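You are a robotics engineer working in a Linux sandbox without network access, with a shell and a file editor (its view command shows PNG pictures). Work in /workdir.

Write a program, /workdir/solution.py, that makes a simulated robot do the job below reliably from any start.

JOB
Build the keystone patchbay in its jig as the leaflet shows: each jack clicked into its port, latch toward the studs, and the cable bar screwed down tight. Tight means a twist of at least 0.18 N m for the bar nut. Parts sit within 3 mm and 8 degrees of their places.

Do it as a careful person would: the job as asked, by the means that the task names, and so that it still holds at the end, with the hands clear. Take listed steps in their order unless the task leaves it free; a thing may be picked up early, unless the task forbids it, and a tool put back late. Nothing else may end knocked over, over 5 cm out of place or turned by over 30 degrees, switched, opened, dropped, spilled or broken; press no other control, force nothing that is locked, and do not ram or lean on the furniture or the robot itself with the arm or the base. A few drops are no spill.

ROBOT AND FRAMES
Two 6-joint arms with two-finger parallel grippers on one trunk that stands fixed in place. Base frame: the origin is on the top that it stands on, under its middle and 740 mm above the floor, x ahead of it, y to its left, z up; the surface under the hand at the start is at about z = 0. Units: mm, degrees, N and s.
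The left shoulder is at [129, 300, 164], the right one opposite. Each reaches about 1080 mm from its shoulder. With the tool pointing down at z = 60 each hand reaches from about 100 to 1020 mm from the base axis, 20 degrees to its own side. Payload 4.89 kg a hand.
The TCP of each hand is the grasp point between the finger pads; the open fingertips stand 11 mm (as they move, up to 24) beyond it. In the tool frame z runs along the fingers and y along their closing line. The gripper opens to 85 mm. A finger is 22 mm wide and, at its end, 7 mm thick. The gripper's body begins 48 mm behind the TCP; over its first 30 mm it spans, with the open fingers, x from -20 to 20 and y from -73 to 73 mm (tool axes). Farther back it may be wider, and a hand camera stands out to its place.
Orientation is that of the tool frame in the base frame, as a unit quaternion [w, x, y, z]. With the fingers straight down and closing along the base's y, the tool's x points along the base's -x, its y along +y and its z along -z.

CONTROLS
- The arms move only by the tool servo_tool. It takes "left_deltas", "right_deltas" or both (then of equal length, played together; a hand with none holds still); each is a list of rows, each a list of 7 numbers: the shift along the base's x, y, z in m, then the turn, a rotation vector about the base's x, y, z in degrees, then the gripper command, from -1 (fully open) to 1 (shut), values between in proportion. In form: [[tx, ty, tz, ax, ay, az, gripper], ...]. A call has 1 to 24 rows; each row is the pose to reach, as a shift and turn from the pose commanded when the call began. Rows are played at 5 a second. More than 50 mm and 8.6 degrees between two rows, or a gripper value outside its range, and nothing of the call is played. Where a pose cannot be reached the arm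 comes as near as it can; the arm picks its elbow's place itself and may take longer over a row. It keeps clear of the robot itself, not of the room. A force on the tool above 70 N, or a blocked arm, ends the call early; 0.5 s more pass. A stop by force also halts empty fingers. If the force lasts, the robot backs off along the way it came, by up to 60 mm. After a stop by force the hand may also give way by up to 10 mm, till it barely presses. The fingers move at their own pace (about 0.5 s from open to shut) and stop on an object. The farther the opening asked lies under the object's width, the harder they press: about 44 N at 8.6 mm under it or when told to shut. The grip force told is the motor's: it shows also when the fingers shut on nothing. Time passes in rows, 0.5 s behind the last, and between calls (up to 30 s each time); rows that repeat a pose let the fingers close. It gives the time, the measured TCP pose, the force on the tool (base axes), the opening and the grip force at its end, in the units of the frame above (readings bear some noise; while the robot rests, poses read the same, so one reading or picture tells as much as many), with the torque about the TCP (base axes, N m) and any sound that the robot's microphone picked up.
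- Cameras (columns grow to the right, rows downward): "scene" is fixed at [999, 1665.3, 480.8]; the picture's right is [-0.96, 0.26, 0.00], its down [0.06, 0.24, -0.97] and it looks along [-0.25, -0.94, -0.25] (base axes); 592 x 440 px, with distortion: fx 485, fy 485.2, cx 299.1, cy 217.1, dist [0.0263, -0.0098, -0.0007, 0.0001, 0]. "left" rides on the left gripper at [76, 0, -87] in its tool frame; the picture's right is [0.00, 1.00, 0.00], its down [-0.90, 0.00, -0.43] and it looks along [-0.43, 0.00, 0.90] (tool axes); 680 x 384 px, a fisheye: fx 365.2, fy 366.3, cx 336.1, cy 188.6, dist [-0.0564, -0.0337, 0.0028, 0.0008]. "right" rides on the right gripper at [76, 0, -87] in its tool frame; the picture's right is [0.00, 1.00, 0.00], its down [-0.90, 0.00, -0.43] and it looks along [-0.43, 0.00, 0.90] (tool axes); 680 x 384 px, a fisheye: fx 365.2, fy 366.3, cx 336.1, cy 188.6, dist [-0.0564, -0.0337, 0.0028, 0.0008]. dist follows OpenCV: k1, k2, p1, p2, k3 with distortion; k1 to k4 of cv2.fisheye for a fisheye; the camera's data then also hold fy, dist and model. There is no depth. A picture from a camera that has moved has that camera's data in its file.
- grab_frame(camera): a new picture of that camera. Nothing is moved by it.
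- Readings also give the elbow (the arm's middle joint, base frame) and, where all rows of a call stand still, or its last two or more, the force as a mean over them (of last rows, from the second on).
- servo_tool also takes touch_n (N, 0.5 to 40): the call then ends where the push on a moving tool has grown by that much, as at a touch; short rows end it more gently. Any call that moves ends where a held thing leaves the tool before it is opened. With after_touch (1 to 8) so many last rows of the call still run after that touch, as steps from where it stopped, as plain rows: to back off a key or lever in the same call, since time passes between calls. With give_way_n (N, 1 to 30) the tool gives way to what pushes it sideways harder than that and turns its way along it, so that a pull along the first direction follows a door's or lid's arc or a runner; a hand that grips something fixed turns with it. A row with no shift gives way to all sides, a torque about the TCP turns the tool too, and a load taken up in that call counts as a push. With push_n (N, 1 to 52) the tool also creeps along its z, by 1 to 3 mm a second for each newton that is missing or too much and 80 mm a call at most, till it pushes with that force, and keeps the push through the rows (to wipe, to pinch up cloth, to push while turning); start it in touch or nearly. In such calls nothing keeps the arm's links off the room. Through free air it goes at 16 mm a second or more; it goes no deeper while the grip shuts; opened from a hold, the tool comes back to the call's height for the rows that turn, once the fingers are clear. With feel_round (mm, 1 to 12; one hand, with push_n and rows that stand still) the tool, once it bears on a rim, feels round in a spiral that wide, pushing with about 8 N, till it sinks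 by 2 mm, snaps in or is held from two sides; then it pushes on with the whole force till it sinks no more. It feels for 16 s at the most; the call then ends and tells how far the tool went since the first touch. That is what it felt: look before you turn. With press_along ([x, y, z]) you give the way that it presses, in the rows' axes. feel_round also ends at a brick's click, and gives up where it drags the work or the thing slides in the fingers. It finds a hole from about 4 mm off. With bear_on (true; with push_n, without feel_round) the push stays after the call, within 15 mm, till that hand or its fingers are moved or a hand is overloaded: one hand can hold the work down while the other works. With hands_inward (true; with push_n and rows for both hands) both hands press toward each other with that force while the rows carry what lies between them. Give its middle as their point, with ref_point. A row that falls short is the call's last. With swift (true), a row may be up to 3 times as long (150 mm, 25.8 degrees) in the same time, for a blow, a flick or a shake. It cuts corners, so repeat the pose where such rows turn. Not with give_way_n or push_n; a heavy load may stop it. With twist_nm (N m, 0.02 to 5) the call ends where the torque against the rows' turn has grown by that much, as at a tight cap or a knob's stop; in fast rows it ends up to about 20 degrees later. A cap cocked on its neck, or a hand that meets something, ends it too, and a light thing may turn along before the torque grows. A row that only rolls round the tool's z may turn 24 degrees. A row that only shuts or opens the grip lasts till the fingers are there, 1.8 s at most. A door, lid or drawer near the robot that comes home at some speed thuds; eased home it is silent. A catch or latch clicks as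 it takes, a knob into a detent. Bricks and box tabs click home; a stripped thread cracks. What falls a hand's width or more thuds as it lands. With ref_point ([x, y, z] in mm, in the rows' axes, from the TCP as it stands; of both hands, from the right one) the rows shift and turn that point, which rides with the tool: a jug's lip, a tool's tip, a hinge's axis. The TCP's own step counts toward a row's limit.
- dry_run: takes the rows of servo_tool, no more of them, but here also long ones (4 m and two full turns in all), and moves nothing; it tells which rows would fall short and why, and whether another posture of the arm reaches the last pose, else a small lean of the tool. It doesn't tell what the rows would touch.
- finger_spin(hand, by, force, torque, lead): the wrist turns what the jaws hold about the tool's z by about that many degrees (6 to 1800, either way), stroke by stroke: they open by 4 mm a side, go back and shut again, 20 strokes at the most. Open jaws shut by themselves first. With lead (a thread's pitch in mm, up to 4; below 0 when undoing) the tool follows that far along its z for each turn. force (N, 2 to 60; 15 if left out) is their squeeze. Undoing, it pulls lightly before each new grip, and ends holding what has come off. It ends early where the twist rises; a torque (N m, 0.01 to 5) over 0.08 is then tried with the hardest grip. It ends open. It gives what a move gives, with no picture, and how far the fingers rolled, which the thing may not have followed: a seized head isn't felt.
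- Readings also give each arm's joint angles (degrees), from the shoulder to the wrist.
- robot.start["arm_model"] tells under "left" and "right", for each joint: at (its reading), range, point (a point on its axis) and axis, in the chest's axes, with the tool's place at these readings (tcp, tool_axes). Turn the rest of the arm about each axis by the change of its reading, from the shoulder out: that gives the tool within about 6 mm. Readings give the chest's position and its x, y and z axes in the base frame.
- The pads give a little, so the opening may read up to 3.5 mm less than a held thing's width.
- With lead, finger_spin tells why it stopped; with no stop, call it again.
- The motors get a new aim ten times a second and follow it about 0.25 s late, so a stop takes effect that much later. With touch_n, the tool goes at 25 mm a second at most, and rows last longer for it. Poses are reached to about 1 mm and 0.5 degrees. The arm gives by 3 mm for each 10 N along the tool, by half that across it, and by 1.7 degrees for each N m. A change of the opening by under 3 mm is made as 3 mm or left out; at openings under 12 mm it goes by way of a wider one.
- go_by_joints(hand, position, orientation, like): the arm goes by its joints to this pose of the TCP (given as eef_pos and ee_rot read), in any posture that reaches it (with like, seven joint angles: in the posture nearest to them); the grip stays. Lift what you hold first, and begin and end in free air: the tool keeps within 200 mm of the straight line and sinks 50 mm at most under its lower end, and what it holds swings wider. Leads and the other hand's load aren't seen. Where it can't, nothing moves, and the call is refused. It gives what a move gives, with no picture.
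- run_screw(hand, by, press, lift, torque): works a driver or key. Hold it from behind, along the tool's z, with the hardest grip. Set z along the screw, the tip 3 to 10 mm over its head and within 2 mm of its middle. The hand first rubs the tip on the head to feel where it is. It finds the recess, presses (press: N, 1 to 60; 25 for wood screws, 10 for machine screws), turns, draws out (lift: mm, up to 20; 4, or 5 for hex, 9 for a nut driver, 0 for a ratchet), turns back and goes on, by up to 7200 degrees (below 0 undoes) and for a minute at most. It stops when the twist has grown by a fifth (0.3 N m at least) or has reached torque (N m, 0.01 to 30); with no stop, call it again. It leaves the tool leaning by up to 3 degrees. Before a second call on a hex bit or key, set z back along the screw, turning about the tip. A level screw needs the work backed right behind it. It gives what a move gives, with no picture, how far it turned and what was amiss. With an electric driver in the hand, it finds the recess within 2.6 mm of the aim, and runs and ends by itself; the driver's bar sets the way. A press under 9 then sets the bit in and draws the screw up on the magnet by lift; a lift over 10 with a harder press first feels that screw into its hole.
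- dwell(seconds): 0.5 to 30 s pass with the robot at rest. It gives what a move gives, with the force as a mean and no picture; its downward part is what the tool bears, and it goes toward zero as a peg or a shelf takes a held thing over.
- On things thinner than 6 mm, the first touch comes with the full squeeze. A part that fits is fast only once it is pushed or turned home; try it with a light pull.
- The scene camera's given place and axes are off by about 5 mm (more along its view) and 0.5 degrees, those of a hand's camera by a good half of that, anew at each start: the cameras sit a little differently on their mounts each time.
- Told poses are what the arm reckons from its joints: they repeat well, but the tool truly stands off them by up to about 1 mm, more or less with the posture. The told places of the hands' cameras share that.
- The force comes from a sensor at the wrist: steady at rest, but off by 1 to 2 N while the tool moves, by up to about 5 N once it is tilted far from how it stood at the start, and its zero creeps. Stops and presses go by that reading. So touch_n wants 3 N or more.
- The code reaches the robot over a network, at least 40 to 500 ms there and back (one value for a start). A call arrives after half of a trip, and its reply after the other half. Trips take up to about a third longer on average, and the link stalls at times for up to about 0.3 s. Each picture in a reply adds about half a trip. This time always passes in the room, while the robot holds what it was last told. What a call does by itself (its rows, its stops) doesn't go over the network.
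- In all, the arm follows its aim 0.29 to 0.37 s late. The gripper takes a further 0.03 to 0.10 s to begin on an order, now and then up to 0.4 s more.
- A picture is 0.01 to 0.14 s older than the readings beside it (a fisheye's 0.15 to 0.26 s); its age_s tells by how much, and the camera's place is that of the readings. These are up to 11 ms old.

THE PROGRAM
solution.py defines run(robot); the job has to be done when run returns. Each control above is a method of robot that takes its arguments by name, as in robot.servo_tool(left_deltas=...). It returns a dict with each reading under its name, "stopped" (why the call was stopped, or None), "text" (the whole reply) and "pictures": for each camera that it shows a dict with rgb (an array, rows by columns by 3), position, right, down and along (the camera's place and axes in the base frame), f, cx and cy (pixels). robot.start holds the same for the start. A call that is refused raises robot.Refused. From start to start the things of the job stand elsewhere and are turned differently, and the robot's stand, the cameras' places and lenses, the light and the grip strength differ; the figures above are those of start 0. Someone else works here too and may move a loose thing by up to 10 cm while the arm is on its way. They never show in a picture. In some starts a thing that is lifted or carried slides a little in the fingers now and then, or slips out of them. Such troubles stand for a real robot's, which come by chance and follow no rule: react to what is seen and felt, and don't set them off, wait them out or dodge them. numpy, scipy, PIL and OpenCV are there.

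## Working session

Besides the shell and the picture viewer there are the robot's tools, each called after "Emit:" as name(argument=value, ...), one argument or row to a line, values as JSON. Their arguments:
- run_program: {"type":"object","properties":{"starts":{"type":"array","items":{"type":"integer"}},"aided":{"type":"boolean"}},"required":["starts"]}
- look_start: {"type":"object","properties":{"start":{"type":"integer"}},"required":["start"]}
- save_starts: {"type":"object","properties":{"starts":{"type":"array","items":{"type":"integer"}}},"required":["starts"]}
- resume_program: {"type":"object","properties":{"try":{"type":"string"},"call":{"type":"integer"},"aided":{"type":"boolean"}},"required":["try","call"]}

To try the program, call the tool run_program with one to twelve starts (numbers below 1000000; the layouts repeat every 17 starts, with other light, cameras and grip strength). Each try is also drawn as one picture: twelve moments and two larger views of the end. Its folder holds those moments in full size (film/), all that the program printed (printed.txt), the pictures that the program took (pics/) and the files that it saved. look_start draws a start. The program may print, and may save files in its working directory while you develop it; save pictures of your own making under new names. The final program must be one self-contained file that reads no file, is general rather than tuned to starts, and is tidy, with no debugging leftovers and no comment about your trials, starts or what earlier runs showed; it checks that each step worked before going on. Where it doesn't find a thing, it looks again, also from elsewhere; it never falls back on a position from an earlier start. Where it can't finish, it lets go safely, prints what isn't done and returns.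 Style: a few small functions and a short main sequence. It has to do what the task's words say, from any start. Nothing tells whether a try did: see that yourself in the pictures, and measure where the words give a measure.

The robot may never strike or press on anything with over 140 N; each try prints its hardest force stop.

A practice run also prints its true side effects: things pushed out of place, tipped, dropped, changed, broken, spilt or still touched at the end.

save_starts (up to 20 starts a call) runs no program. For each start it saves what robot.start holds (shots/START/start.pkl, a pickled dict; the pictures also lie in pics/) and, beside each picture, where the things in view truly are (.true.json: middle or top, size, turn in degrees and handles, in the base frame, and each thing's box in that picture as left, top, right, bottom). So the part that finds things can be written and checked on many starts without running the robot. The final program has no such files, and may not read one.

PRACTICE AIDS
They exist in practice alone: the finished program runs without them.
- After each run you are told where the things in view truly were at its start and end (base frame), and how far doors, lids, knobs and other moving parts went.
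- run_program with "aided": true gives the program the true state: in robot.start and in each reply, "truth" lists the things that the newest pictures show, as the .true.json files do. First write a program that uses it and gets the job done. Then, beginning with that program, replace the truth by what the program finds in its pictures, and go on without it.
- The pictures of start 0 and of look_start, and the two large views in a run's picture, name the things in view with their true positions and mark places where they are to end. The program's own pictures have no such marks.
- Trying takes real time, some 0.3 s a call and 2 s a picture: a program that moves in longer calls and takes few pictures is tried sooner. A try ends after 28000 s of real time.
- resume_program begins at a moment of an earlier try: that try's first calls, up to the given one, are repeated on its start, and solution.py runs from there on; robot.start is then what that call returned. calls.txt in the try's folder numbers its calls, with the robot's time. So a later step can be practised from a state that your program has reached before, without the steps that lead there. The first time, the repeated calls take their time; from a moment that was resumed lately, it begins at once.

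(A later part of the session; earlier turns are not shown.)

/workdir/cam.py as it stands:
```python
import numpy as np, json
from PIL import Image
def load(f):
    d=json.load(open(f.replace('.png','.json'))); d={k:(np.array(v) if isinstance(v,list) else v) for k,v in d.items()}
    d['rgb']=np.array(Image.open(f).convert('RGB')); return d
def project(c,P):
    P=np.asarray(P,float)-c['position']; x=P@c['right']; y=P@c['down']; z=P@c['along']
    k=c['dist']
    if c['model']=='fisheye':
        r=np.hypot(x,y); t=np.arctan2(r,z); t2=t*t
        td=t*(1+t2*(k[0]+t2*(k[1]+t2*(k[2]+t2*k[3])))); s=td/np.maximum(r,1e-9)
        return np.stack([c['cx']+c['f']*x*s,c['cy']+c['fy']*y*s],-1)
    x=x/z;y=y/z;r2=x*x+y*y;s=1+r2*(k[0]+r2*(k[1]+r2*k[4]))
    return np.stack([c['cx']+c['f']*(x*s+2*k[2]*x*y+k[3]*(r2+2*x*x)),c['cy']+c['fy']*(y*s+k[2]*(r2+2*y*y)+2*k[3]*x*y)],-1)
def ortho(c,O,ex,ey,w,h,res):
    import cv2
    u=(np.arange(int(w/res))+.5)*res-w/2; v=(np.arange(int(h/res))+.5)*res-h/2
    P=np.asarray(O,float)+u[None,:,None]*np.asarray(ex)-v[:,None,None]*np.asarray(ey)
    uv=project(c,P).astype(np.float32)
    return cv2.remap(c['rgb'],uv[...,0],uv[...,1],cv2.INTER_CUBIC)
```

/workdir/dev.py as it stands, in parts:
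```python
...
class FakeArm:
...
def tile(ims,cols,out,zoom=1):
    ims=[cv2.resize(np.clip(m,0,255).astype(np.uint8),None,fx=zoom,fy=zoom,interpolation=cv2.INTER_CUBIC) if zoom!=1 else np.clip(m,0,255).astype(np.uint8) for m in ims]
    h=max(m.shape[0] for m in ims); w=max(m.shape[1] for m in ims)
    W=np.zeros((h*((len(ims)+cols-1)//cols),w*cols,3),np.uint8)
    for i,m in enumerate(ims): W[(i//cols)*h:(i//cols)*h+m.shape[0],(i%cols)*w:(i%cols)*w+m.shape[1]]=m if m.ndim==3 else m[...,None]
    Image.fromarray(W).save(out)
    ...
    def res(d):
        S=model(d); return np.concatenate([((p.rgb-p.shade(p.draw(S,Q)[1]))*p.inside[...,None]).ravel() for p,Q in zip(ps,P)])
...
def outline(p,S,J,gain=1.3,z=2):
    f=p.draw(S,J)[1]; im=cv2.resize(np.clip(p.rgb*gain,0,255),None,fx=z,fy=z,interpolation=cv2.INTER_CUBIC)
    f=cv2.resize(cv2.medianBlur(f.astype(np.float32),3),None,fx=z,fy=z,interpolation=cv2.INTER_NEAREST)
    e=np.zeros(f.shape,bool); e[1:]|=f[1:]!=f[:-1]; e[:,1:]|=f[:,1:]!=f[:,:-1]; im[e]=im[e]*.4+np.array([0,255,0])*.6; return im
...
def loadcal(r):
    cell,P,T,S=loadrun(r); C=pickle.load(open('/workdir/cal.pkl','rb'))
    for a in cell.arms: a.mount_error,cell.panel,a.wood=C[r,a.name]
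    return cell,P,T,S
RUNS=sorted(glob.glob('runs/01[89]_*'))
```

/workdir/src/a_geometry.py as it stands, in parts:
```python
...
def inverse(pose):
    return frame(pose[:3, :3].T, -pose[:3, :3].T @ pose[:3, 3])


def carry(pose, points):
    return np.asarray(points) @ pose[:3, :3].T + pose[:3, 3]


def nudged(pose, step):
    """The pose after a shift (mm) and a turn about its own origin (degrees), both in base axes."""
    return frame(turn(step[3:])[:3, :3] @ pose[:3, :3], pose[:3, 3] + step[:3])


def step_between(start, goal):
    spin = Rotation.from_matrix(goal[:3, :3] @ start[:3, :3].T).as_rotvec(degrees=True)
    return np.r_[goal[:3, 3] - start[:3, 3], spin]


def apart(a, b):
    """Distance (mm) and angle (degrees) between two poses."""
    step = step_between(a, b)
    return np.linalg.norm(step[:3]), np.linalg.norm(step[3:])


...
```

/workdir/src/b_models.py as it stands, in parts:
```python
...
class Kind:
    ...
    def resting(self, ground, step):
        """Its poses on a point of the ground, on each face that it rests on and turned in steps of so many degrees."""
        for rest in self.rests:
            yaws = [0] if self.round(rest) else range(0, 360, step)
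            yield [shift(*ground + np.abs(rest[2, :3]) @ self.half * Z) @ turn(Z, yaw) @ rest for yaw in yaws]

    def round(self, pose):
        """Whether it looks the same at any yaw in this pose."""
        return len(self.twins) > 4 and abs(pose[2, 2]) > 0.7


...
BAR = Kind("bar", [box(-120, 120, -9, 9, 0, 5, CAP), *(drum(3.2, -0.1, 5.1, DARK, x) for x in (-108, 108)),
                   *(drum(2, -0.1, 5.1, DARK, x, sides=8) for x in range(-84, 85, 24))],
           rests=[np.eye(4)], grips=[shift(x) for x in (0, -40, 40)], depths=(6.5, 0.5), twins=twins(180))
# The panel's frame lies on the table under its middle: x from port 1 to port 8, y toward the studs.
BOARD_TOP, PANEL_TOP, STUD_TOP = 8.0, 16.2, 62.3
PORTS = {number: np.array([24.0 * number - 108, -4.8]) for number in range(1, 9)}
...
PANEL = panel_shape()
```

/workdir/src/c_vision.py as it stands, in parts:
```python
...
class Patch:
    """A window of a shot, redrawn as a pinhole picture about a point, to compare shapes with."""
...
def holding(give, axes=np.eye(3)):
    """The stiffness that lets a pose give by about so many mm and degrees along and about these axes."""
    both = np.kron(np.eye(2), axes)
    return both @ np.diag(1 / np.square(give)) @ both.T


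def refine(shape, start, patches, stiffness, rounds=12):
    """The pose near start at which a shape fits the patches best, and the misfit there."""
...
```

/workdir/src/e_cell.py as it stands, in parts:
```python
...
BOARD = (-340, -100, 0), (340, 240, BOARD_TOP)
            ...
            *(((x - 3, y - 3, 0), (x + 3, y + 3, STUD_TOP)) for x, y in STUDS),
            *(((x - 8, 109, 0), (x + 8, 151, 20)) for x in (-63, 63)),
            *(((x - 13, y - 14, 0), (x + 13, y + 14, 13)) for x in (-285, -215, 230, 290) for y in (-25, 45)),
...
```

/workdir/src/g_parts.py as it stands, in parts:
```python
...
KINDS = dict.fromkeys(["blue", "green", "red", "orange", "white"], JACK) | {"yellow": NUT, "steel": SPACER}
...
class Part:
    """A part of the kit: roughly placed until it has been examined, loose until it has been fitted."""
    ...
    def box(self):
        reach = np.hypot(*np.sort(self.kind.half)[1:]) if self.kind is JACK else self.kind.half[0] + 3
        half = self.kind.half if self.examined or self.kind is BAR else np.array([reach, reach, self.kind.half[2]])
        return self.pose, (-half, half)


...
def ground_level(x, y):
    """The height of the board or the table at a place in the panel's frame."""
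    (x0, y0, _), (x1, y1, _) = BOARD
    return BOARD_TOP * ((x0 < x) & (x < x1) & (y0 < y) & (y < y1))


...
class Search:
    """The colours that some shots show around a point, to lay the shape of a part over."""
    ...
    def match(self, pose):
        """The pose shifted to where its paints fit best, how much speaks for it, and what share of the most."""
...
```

```bash
cd /workdir; cat >> src/g_parts.py <<'E'


def part_patches(cell, part, shots, scale):
    size = 2 * np.linalg.norm(part.kind.half) + 14
    scene = [([box(*np.ravel(BOARD, "F")), *PANEL], cell.panel)]
    scene += [(other.kind.shape, other.pose) for other in cell.parts if other.examined and other is not part]
    return [Patch(shot, part.pose[:3, 3], (size, size), scale * min(1, 130 / size), scene) for shot in shots]


def levelled(kind, pose):
    """The nearest pose in which a part rests flat on the table, the board or the bar's rests."""
    axis = np.abs(pose[2, :3]).argmax()
    up = pose[:3, axis] * np.sign(pose[2, axis])
    level = min((0, BOARD_TOP, REST_TOP), key=lambda z: abs(z + kind.half[axis] - pose[2, 3]))
    righting = Rotation.align_vectors(Z, up)[0].as_rotvec(degrees=True)
    return nudged(pose, np.r_[0, 0, level + kind.half[axis] - pose[2, 3], righting])


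def examine(cell, part, shots, reach=14):
    """Find just how a part lies from close shots of it; whether it is there at all."""
    kind, search, guesses = part.kind, Search(part, shots, reach), []
    level = REST_TOP if kind is BAR else ground_level(*carry(inverse(cell.panel), part.pose[:3, 3])[:2])
    for poses in kind.resting(np.r_[part.pose[:2, 3], level], 5 if kind is BAR else 12):
        matches = [search.match(pose) for pose in poses]
        scores = np.array([score for _, score, _ in matches])
        guesses += itertools.compress(matches, scores == ndimage.maximum_filter1d(scores, 3, mode="wrap"))
    guesses = sorted(guesses, key=lambda guess: -guess[1])[:8]
    if max(share for _, _, share in guesses) < 0.25:
        return False
    part.pose = guesses[0][0]
    patches = part_patches(cell, part, shots, 1)
    fits = [refine(kind.shape, pose, patches, holding((5, 5, 2, 2, 2, 10))) for pose, _, _ in guesses]
    part.pose, _ = min(fits, key=lambda fit: fit[1])
    patches = part_patches(cell, part, shots, 2)
    free, _ = refine(kind.shape, part.pose, patches, holding((5, 5, 5, 5, 5, 5)), 20)
    flat, _ = refine(kind.shape, levelled(kind, free), patches, holding(ON_THE_FLAT))
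    part.flat = (np.array(apart(free, flat)) < (2.5, 5)).all()
    part.pose, part.examined = flat if part.flat else free, True
    part.debug = np.sort([f[1] for f in fits]), step_between(flat, free), int(np.argmin([f[1] for f in fits]))
    part.score = search.match(part.pose)[2]
    return part.score > 0.4
E
sed -i 's/^BOARD_TOP, PANEL_TOP, STUD_TOP = 8.0, 16.2, 62.3/BOARD_TOP, PANEL_TOP, REST_TOP, STUD_TOP = 8.0, 16.2, 20.0, 62.3/' src/b_models.py
sed -i 's/(x + 8, 151, 20))/(x + 8, 151, REST_TOP))/' src/e_cell.py
cat > t5.py <<'E'
from dev import *
import sys
LAB=pickle.load(open('lab.pkl','rb')); ims=[]; res={}
k=int(sys.argv[1])
for r in RUNS[k::2]:
    cell,P,T,S=loadcal(r)
    for i,t in enumerate(T):
        col,pose=LAB[r][i]; p=Part(KINDS[col],col,pose); t0=time.time(); sh=[S[f'p{i}_{k}'] for k in (0,1)]
        ok=examine(cell,p,sh)
        if not p.examined: print(r[-2:],i,col,'not there'); continue
        m,d,rank=p.debug; tilt=np.degrees(np.arccos(p.pose[2,2])); e=p.pose[:3,3]-t['centre']
        res[r,i]=(col,p.pose,ok,p.score,m,d,rank,p.flat,tilt,t,e,time.time()-t0)
        ims.append(outline(Patch(sh[0],p.pose[:3,3],(50,50),2.1),p.kind.shape,p.pose,1.1,1))
    while len(ims)%12: ims.append(ims[-1]*0)
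tile(ims,12,f'v/a{k}.png'); pickle.dump(res,open(f'res{k}.pkl','wb'))
E
export OMP_NUM_THREADS=1; python3 t5.py 0 & python3 t5.py 1; wait
cat > t5s.py <<'E'
from dev import *
R={**pickle.load(open('res0.pkl','rb')),**pickle.load(open('res1.pkl','rb'))}
for n in ('jack','spacer','nut'):
    V=[v for v in R.values() if n in v[9]['name']]; F=[v for v in V if v[7]]
    print(n,len(V),'flat',len(F),'score',np.percentile([v[3] for v in V],[0,10,50]),'time',np.mean([v[11] for v in V]).round(1),'\n  free-flat mean',np.mean([v[5] for v in F],0),'sd',np.std([v[5] for v in F],0),'err sd',np.std([v[10] for v in F],0),np.abs([v[10] for v in F]).max(0))
for (r,i),(col,pose,ok,score,m,d,rank,flat,tilt,t,e,tt) in sorted(R.items()):
    tt=t['tilt']; odd=min(abs(tilt-tt),abs(180-tilt-tt))
    gap=[x-m[0] for x in m if x-m[0]>8][:1]
    if not ok or not flat or odd>3 or np.abs(e).max()>2.2 or score<.55 or rank>2 or (gap and gap[0]<30 and col in('white','red')): print(r[-2:],i,col,ok,round(score,2),'flat',flat,'tilt',round(tilt),tt,'e',e.round(1),'d',d.round(1),'rank',rank,(m[:4]-m[0]).round())
E
python3 t5s.py
```

```text
19 3 yellow not there
27 0 blue not there
jack 110 flat 99 score [0.47 0.74 0.88] time 1.9 
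  free-flat mean [ 0.02  0.05 -0.31 -0.09  0.14  0.02] sd [0.15 0.15 0.47 1.14 1.3  0.31] err sd [0.55 0.62 0.14] [1.33 1.76 1.9 ]
spacer 28 flat 7 score [0.71 0.76 0.8 ] time 0.7 
  free-flat mean [-0.05 -0.08 -0.89 -0.68 -0.11  0.66] sd [0.29 0.22 0.43 0.55 0.37 1.82] err sd [0.39 0.68 0.  ] [0.69 1.3  0.1 ]
nut 25 flat 11 score [0.63 0.89 0.95] time 0.7 
  free-flat mean [ 0.13  0.25 -0.57  1.17 -0.57 -1.67] sd [0.18 0.16 0.32 0.7  1.2  2.38] err sd [0.33 0.6  0.29] [0.78 1.59 1.4 ]
17 0 yellow True 0.9 flat False tilt 1 0 e [-0.7 -0.7 -1. ] d [ -0.2  -0.1  -0.6  -1.4   0.  -11.2] rank 0 [  0. 952. 952. 965.]
17 2 green True 0.93 flat False tilt 92 90 e [-0.1 -0.5 -1.1] d [ 0.   0.6  0.8  5.2 -1.1  0.2] rank 0 [  0. 315. 562. 567.]
17 4 yellow True 0.97 flat False tilt 1 0 e [ 0.2 -0.2 -1. ] d [-0.   0.2 -0.6  0.7 -0.3 -6.2] rank 0 [  0. 544. 544. 647.]
17 6 steel True 0.76 flat False tilt 1 0 e [-0.3  0.3  0.1] d [-0.2 -0.1  0.  -0.4  0.6 18.6] rank 0 [   0. 1136. 1156. 1156.]
17 7 blue True 0.93 flat False tilt 91 90 e [-0.9  0.2 -1.4] d [-0.3 -0.4 -0.5 -4.6  3.8  0.3] rank 0 [  0. 115. 160. 191.]
17 8 steel True 0.77 flat False tilt 1 0 e [-0.7  0.1 -0.5] d [ -0.2  -0.   -0.6  -0.4   0.8 -12.8] rank 0 [  0. 678. 679.]
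17 10 red True 0.92 flat False tilt 111 109 e [-0.1 -0.3 -0.1] d [  0.3  -0.3  -3.2 -20.4  17.7  -1.5] rank 2 [  0. 208. 693. 964.]
17 11 white True 0.47 flat True tilt 90 90 e [ 0.4 -0.2 -0.9] d [ 0.1  0.1  0.3  0.2 -2.2 -0.2] rank 1 [  0. 104. 307. 343.]
21 3 yellow True 0.98 flat False tilt 1 0 e [ 0.4  0.1 -1.1] d [ 0.1  0.3 -0.7  1.2 -0.2 -9. ] rank 0 [  0. 584. 584. 796.]
21 4 steel True 0.75 flat False tilt 1 0 e [ 0.8  0.1 -0.7] d [ 0.4  0.  -0.8 -0.7 -0.4 -6.5] rank 0 [  0. 791. 791. 945.]
21 9 steel True 0.8 flat False tilt 1 0 e [-0.1  0.3 -0.2] d [  0.3  -0.1  -0.3  -0.6  -0.1 -12.8] rank 0 [  0. 794. 794.]
21 11 red True 0.98 flat False tilt 109 107 e [-0.9 -0.7  0.2] d [-1.2 -0.1  3.1 -2.5 18.5  0.9] rank 0 [   0.  430.  916. 1079.]
18 3 yellow True 0.96 flat False tilt 2 0 e [ 0.2 -0.8 -1.1] d [  0.5  -0.   -0.7   0.2  -2.  -13.2] rank 0 [  0. 516. 516. 518.]
18 4 yellow True 0.97 flat False tilt 4 0 e [ 0.1 -0.6 -1.4] d [ 0.7  0.2 -1.   1.7 -3.2 -9.8] rank 0 [  0. 507. 507. 530.]
18 5 steel True 0.77 flat False tilt 1 0 e [ 0.3 -0.1 -0.5] d [ -0.2   0.1  -0.6   0.1   1.1 -23.4] rank 0 [  0. 725. 725. 881.]
18 6 orange True 0.86 flat False tilt 89 90 e [-0.4  2.1  4.4] d [-0.3  1.7  5.3 14.   5.3  0. ] rank 0 [  0.  70. 321. 368.]
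18 8 white True 1.06 flat False tilt 83 90 e [ 0.  -0.4 -0.2] d [-0.3 -0.3  0.7 -5.8  4.7 -0.2] rank 0 [  0. 145. 225. 441.]
19 0 green True 0.83 flat False tilt 110 108 e [4.7 1.1 1.6] d [  2.2   0.1  -1.5  22.1 -19.8  -3. ] rank 2 [  0. 131. 192. 406.]
19 5 yellow True 0.86 flat False tilt 0 0 e [ 0.2  0.1 -0.8] d [-0.   0.3 -0.4  0.3  0.3  6.7] rank 0 [  0. 599. 599. 608.]
19 8 steel True 0.87 flat False tilt 9 0 e [-0.6 -1.9  1.4] d [-0.9 -2.4  1.3 -8.   3.7 10.2] rank 0 [  0. 868. 868.]
19 10 steel True 0.76 flat False tilt 1 0 e [ 0.2  0.2 -0.3] d [  0.1  -0.2  -0.4  -0.8  -0.1 -11.4] rank 0 [  0. 847. 847. 861.]
20 5 yellow True 0.94 flat False tilt 3 0 e [ 0.9  0.3 -1.7] d [  0.5   0.6  -1.3   2.5  -1.4 -10.8] rank 0 [  0. 545. 545. 612.]
20 7 steel True 0.8 flat False tilt 0 0 e [ 1.4  0.6 -0.8] d [-0.4  0.6 -0.9 -0.2 -0.2  7.4] rank 0 [   0. 1286. 1289. 1312.]
22 0 green True 0.56 flat False tilt 89 82 e [3.  3.  3.3] d [  0.2   0.8  -1.8  10.2 -18.4   1. ] rank 2 [  0.  64.  72. 212.]
22 9 steel True 0.85 flat False tilt 1 0 e [ 1.  -1.1 -0.7] d [  0.2  -0.2  -0.8  -0.8  -0.4 -12.8] rank 0 [  0. 654. 654. 883.]
22 11 white True 0.52 flat True tilt 90 90 e [-0.7  0.1 -0.9] d [ 0.1  0.3 -1.   0.2  0.5  0.1] rank 1 [  0. 161. 453. 482.]
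23 3 steel True 0.79 flat False tilt 1 0 e [ 0.1 -0.5 -0.1] d [-0.2 -0.1 -0.2 -0.4  1.2 16.9] rank 0 [  0. 882. 882. 987.]
23 11 steel True 0.86 flat False tilt 1 0 e [ 0.  -0.8 -1. ] d [ -0.1   0.   -1.1  -1.    0.1 -10.9] rank 0 [   0.  978.  978. 1134.]
24 1 yellow True 0.96 flat False tilt 2 0 e [ 0.1 -0.  -0.6] d [ 0.2  0.2 -0.2  1.3 -1.1 -7.9] rank 0 [  0. 722. 722. 725.]
24 11 steel True 0.88 flat False tilt 7 0 e [-1.5 -2.2 -0.5] d [ -1.3  -1.8  -0.6  -6.2   4.  -18.4] rank 0 [  0. 548. 548.]
25 2 yellow True 0.94 flat False tilt 2 0 e [-0.1  0.2 -0.8] d [ 0.3  0.2 -0.4  1.4 -1.6 -7. ] rank 0 [  0. 679. 679. 762.]
25 7 steel True 0.92 flat False tilt 1 0 e [-0.1 -0.7  0.1] d [-0.1 -0.4  0.  -1.3  0.1 -6.1] rank 0 [  0. 680. 680. 708.]
25 10 white True 0.98 flat False tilt 81 90 e [ 0.5 -0.7 -1.5] d [-0.2 -0.6 -0.6 -9.1  2.4 -0.1] rank 0 [  0. 316. 331. 335.]
27 2 yellow True 0.93 flat False tilt 2 0 e [-1.   0.  -0.6] d [ 0.3 -0.  -0.2  0.1 -1.7 -4.8] rank 0 [  0. 536. 536. 567.]
27 5 steel True 0.77 flat False tilt 1 0 e [-0.5 -0.1 -0.3] d [  0.3  -0.3  -0.4  -1.   -1.  -13.4] rank 0 [   0.  989.  989. 1149.]
27 7 steel True 0.84 flat False tilt 17 0 e [-2.9 -4.6  2.4] d [ -0.3  -0.6   2.3 -16.1   4.5  -1.1] rank 0 [  0. 795. 795. 870.]
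28 10 steel True 0.78 flat False tilt 1 0 e [-0.4 -1.4 -1.4] d [-0.1  0.5 -1.5 -0.7 -0.3 11.1] rank 0 [   0. 1057. 1057.]
28 11 blue True 0.85 flat False tilt 104 100 e [-1.9 -0.5 -6.6] d [ -0.5   0.   -2.9 -26.3  22.7   2.8] rank 2 [  0. 107. 316. 538.]
29 2 yellow True 0.95 flat False tilt 2 0 e [ 0.5 -0.2 -0.8] d [  0.3   0.1  -0.4   0.9  -1.4 -10.5] rank 0 [  0. 541. 541. 628.]
29 5 yellow True 0.92 flat False tilt 2 0 e [-0.1  0.  -1.3] d [ 0.3  0.4 -0.9  1.3 -1.5 -7.1] rank 0 [  0. 570. 570. 676.]
29 8 steel True 0.85 flat False tilt 2 0 e [ 0.4 -0.2 -1.2] d [  0.   -0.4  -1.3  -1.5  -0.4 -31.3] rank 0 [  0. 713. 713. 955.]
30 5 steel True 0.89 flat False tilt 1 0 e [ 0.5  0.5 -0.6] d [  0.5  -0.   -0.7   0.8  -1.1 -13.6] rank 0 [  0. 812. 812. 875.]
30 6 yellow True 1.03 flat False tilt 3 0 e [-0.1 -0.3 -1.6] d [-0.1  0.6 -1.2  2.8 -0.2 -7.4] rank 0 [  0. 926. 926. 955.]
30 8 steel True 0.79 flat False tilt 1 0 e [-0.3 -0.7 -0.2] d [  0.1  -0.2  -0.3  -0.7  -0.1 -18. ] rank 0 [   0.  964.  964. 1065.]
30 10 red True 0.64 flat False tilt 88 90 e [-0.9  2.5  9.6] d [-1.3  1.2 -1.5 16.2 14.4 -0.6] rank 0 [  0. 133. 230. 287.]
31 0 yellow True 1.02 flat False tilt 2 0 e [-0.1  0.5 -0.6] d [ -0.2   0.1  -0.2   0.9   1.7 -12. ] rank 0 [   0. 1006. 1006.]
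31 6 steel True 0.73 flat False tilt 1 0 e [0.6 0.3 0.2] d [  0.3   0.1   0.1   0.5  -1.  -12.3] rank 0 [  0. 702. 702. 831.]
31 7 steel True 0.8 flat False tilt 2 0 e [ 0.7 -0.5 -0.1] d [  0.7  -0.2  -0.2  -0.5  -2.2 -21.9] rank 0 [  0. 720. 720. 763.]
```

```bash
cd /workdir; ls; wc -l src/*; cat build.sh; cat src/a_geometry.py src/b_models.py
```

```text
__pycache__
build.sh
cal.pkl
cal0.pkl
cam.py
cols.pkl
crop1.py
dev.py
ex1.py
ex2.py
ex3.py
ex4.py
ex5.py
ex6.py
ex7.py
ex8.py
ex_common.py
ex_head.py
fit0.pkl
fit0.py
kin0.py
lab.pkl
lay.pkl
lay.py
layouts.txt
mont.py
o1.py
pics
res0.pkl
res1.pkl
runs
shots
solution.py
src
start0
t1.py
t2.py
t3.py
t4.py
t5.py
t5s.py
t_cal.py
t_col.py
t_dry.py
t_find.py
t_fk.py
t_h.py
t_jack.py
t_kin.py
t_v.py
v
   92 src/a_geometry.py
   85 src/b_models.py
  159 src/c_vision.py
  200 src/d_arm.py
  117 src/e_cell.py
   85 src/f_panel.py
  168 src/g_parts.py
  906 total
#!/bin/bash
# usage: build.sh [experiment file]  - concatenates the sources (and an experiment) into solution.py
cd /workdir; cat src/*.py $@ > solution.py; python3 -m py_compile solution.py
import contextlib
import functools
import itertools

import cv2
import numpy as np
from scipy import linalg, ndimage
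from scipy.spatial.transform import Rotation

X, Y, Z = np.eye(3)


# ---------------------------------------------------------------- frames

def unit(v):
    return v / np.linalg.norm(v, axis=-1, keepdims=True)


def frame(axes=np.eye(3), origin=(0, 0, 0)):
    pose = np.eye(4)
    pose[:3, :3], pose[:3, 3] = axes, origin
    return pose


def shift(x=0.0, y=0.0, z=0.0):
    return frame(origin=(x, y, z))


def turn(axis, degrees=1.0):
    return frame(cv2.Rodrigues(np.radians(np.asarray(axis, float) * degrees))[0])


def inverse(pose):
    return frame(pose[:3, :3].T, -pose[:3, :3].T @ pose[:3, 3])


def carry(pose, points):
    return np.asarray(points) @ pose[:3, :3].T + pose[:3, 3]


def nudged(pose, step):
    """The pose after a shift (mm) and a turn about its own origin (degrees), both in base axes."""
    return frame(turn(step[3:])[:3, :3] @ pose[:3, :3], pose[:3, 3] + step[:3])


def step_between(start, goal):
    spin = Rotation.from_matrix(goal[:3, :3] @ start[:3, :3].T).as_rotvec(degrees=True)
    return np.r_[goal[:3, 3] - start[:3, 3], spin]


def apart(a, b):
    """Distance (mm) and angle (degrees) between two poses."""
    step = step_between(a, b)
    return np.linalg.norm(step[:3]), np.linalg.norm(step[3:])


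def heading(v):
    return np.degrees(np.arctan2(v[1], v[0]))


# ---------------------------------------------------------------- shapes

BODY, CAP, DARK, OTHER = range(4)


class Piece:
    """A convex solid between two polygons."""

    def __init__(self, bottom, top, paint=OTHER):
        self.corners, self.paint = np.vstack([bottom, top]), paint
        self.middle = self.corners.mean(0)
        self.radius = np.linalg.norm(self.corners - self.middle, axis=1).max()
        normals = np.vstack([np.cross(np.roll(bottom, -1, 0) - bottom, top - bottom),
                             [np.cross(ring[1] - ring[0], ring[2] - ring[0]) for ring in (bottom, top)]])
        anchors = np.vstack([bottom, bottom[0], top[0]])
        self.normals = unit(normals * np.sign((normals * (anchors - self.middle)).sum(1))[:, None])
        self.offsets = (self.normals * anchors).sum(1)


def oblong(x0, x1, y0, y1, z):
    return np.array([[x0, y0, z], [x1, y0, z], [x1, y1, z], [x0, y1, z]], float)


def box(x0, x1, y0, y1, z0, z1, paint=OTHER):
    return Piece(oblong(x0, x1, y0, y1, z0), oblong(x0, x1, y0, y1, z1), paint)


def drum(radius, z0, z1, paint=OTHER, x=0.0, y=0.0, sides=12):
    angles = np.arange(sides) * 2 * np.pi / sides
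    reach = radius * 2 / (1 + np.cos(np.pi / sides))
    ring = np.c_[x + reach * np.cos(angles), y + reach * np.sin(angles), np.zeros(sides)]
    return Piece(ring + z0 * Z, ring + z1 * Z, paint)


# ---------------------------------------------------------------- the hand and the kit

CAMERA_MOUNT = frame([[0, -0.9028, -0.4300], [1, 0, 0], [0, -0.4300, 0.9028]], (76.3, 0, -86.9))
LENS_BLUR = 1.2
MISFIT_SCALE = 14.0


def fingertip(gap):
    """How far the fingertips stand beyond the TCP at this opening."""
    return 24.2 - 57 * (1 - np.sqrt(1 - (gap / 114 - 0.096) ** 2))


def finger_shape(gap):
    tip, half = fingertip(gap), gap / 2
    return [box(-11, 11, *sorted(side * np.array([half, half + thick])), tip - 45, tip - back)
            for side in (-1, 1) for thick, back in ((7, 0), (13, 7))]


class Kind:
    """A kind of part about the middle of its bounding box: how it can rest, be gripped and be turned into itself."""

    def __init__(self, name, shape, rests, grips, depths, twins=(np.eye(4),)):
        corners = np.vstack([piece.corners for piece in shape])
        self.name, self.rests, self.twins = name, rests, twins
        self.middle, self.half = (corners.max(0) + corners.min(0)) / 2, np.ptp(corners, axis=0) / 2
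        self.shape = [Piece(*np.split(piece.corners - self.middle, 2), piece.paint) for piece in shape]
        self.grasps = [(grip @ turn(Y, angle) @ turn(Z, flip) @ shift(z=depth - fingertip(self.width(grip))), depth)
                       for grip in grips for angle in range(0, 360, 15) for flip in (0, 180) for depth in depths]

    def width(self, grasp):
        return 2 * np.abs(grasp[:3, 1]) @ self.half

    def resting(self, ground, step):
        """Its poses on a point of the ground, on each face that it rests on and turned in steps of so many degrees."""
        for rest in self.rests:
            yaws = [0] if self.round(rest) else range(0, 360, step)
            yield [shift(*ground + np.abs(rest[2, :3]) @ self.half * Z) @ turn(Z, yaw) @ rest for yaw in yaws]

    def round(self, pose):
        """Whether it looks the same at any yaw in this pose."""
        return len(self.twins) > 4 and abs(pose[2, 2]) > 0.7


def twins(step):
    return [turn(Z, yaw) @ turn(X, flip) for flip in (0, 180) for yaw in range(0, 360, step)]


# A jack's z runs from its nose to its cap, and its y points to the latch.
JACK = Kind("jack", [
    Piece(oblong(-5.7, 5.7, -6.5, 6.5, 0), oblong(-7.2, 7.2, -8.05, 8.05, 1.7), BODY),
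    box(-7.2, 7.2, -8.05, 8.05, 1.7, 9.3, BODY), box(-8.1, 8.1, -9.65, 9.65, 9.3, 26.1, BODY),
    box(-4.3, 4.3, 10.2, 13, 10.9, 26.1, BODY), box(-4.3, 4.3, 10.2, 14.9, 26.1, 28.5, BODY),
    box(-6.85, 6.85, -8, 8, 26.1, 31.2, CAP), box(-2.35, 2.35, -7.5, 7.5, 31, 31.3, BODY),
    box(-6, 6, -4.5, 4.5, -0.05, 0.1, DARK),
    *(box(x - 1.35, x + 1.35, y - 0.85, y + 0.85, 31, 31.3) for x in (-5.2, 5.2) for y in (-5.3, -1.8, 1.8, 5.3))],
    rests=[np.eye(4), turn(Y, 90), turn(Y, -90), turn(X, 90), turn(X, -90), turn(X, 180)],
    grips=[shift(z=2.9), shift(0, -2.6, 2.4) @ turn(Z, 90), shift(y=-2.6) @ turn(X, 90)], depths=(3.5, 0.5, -2.5))
SPACER = Kind("spacer", [drum(7, 0.1, 33.9, sides=16), drum(6.9, 0, 34, CAP, sides=16), drum(3.2, -0.1, 34.1, DARK)],
              rests=[np.eye(4), turn(Y, 90)], grips=[np.eye(4)], depths=(0, -4), twins=twins(30))
NUT = Kind("nut", [drum(13, 0, 15, BODY, sides=20), drum(3, -0.1, 15.1, DARK)],
           rests=[np.eye(4), turn(Y, 90)], grips=[np.eye(4)], depths=(3.5, 0), twins=twins(30))
BAR = Kind("bar", [box(-120, 120, -9, 9, 0, 5, CAP), *(drum(3.2, -0.1, 5.1, DARK, x) for x in (-108, 108)),
                   *(drum(2, -0.1, 5.1, DARK, x, sides=8) for x in range(-84, 85, 24))],
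           rests=[np.eye(4)], grips=[shift(x) for x in (0, -40, 40)], depths=(6.5, 0.5), twins=twins(180))

# The panel's frame lies on the table under its middle: x from port 1 to port 8, y toward the studs.
BOARD_TOP, PANEL_TOP, REST_TOP, STUD_TOP = 8.0, 16.2, 20.0, 62.3
PORTS = {number: np.array([24.0 * number - 108, -4.8]) for number in range(1, 9)}
STUDS = [np.array([x, 13.9]) for x in (-108.0, 108.0)]


def panel_shape():
    webs = np.r_[-127, [x + side for x, _ in PORTS.values() for side in (-7.6, 7.6)], 127].reshape(-1, 2)
    plates = [(-127, 127, -26.9, -13.2), (-127, 127, 3.6, 26.9)] + [(*web, -13.2, 3.6) for web in webs]
    corners = [(*sorted(np.multiply(xs, a)), *sorted(np.multiply(ys, b))) for a in (-1, 1) for b in (-1, 1)
               for xs, ys in (((109.5, 127.9), (27.8, 33.2)), ((127.9, 133.3), (13.7, 33.2)))]
    return ([box(*plate, BOARD_TOP, PANEL_TOP) for plate in plates]
            + [box(*corner, BOARD_TOP, 14.3) for corner in corners]
            + [drum(2.7, PANEL_TOP, STUD_TOP, OTHER, *stud, 6) for stud in STUDS]
            + [box(-121, -102.6, -24.2, -11.7, 15, PANEL_TOP + 0.2)])


PANEL = panel_shape()
```

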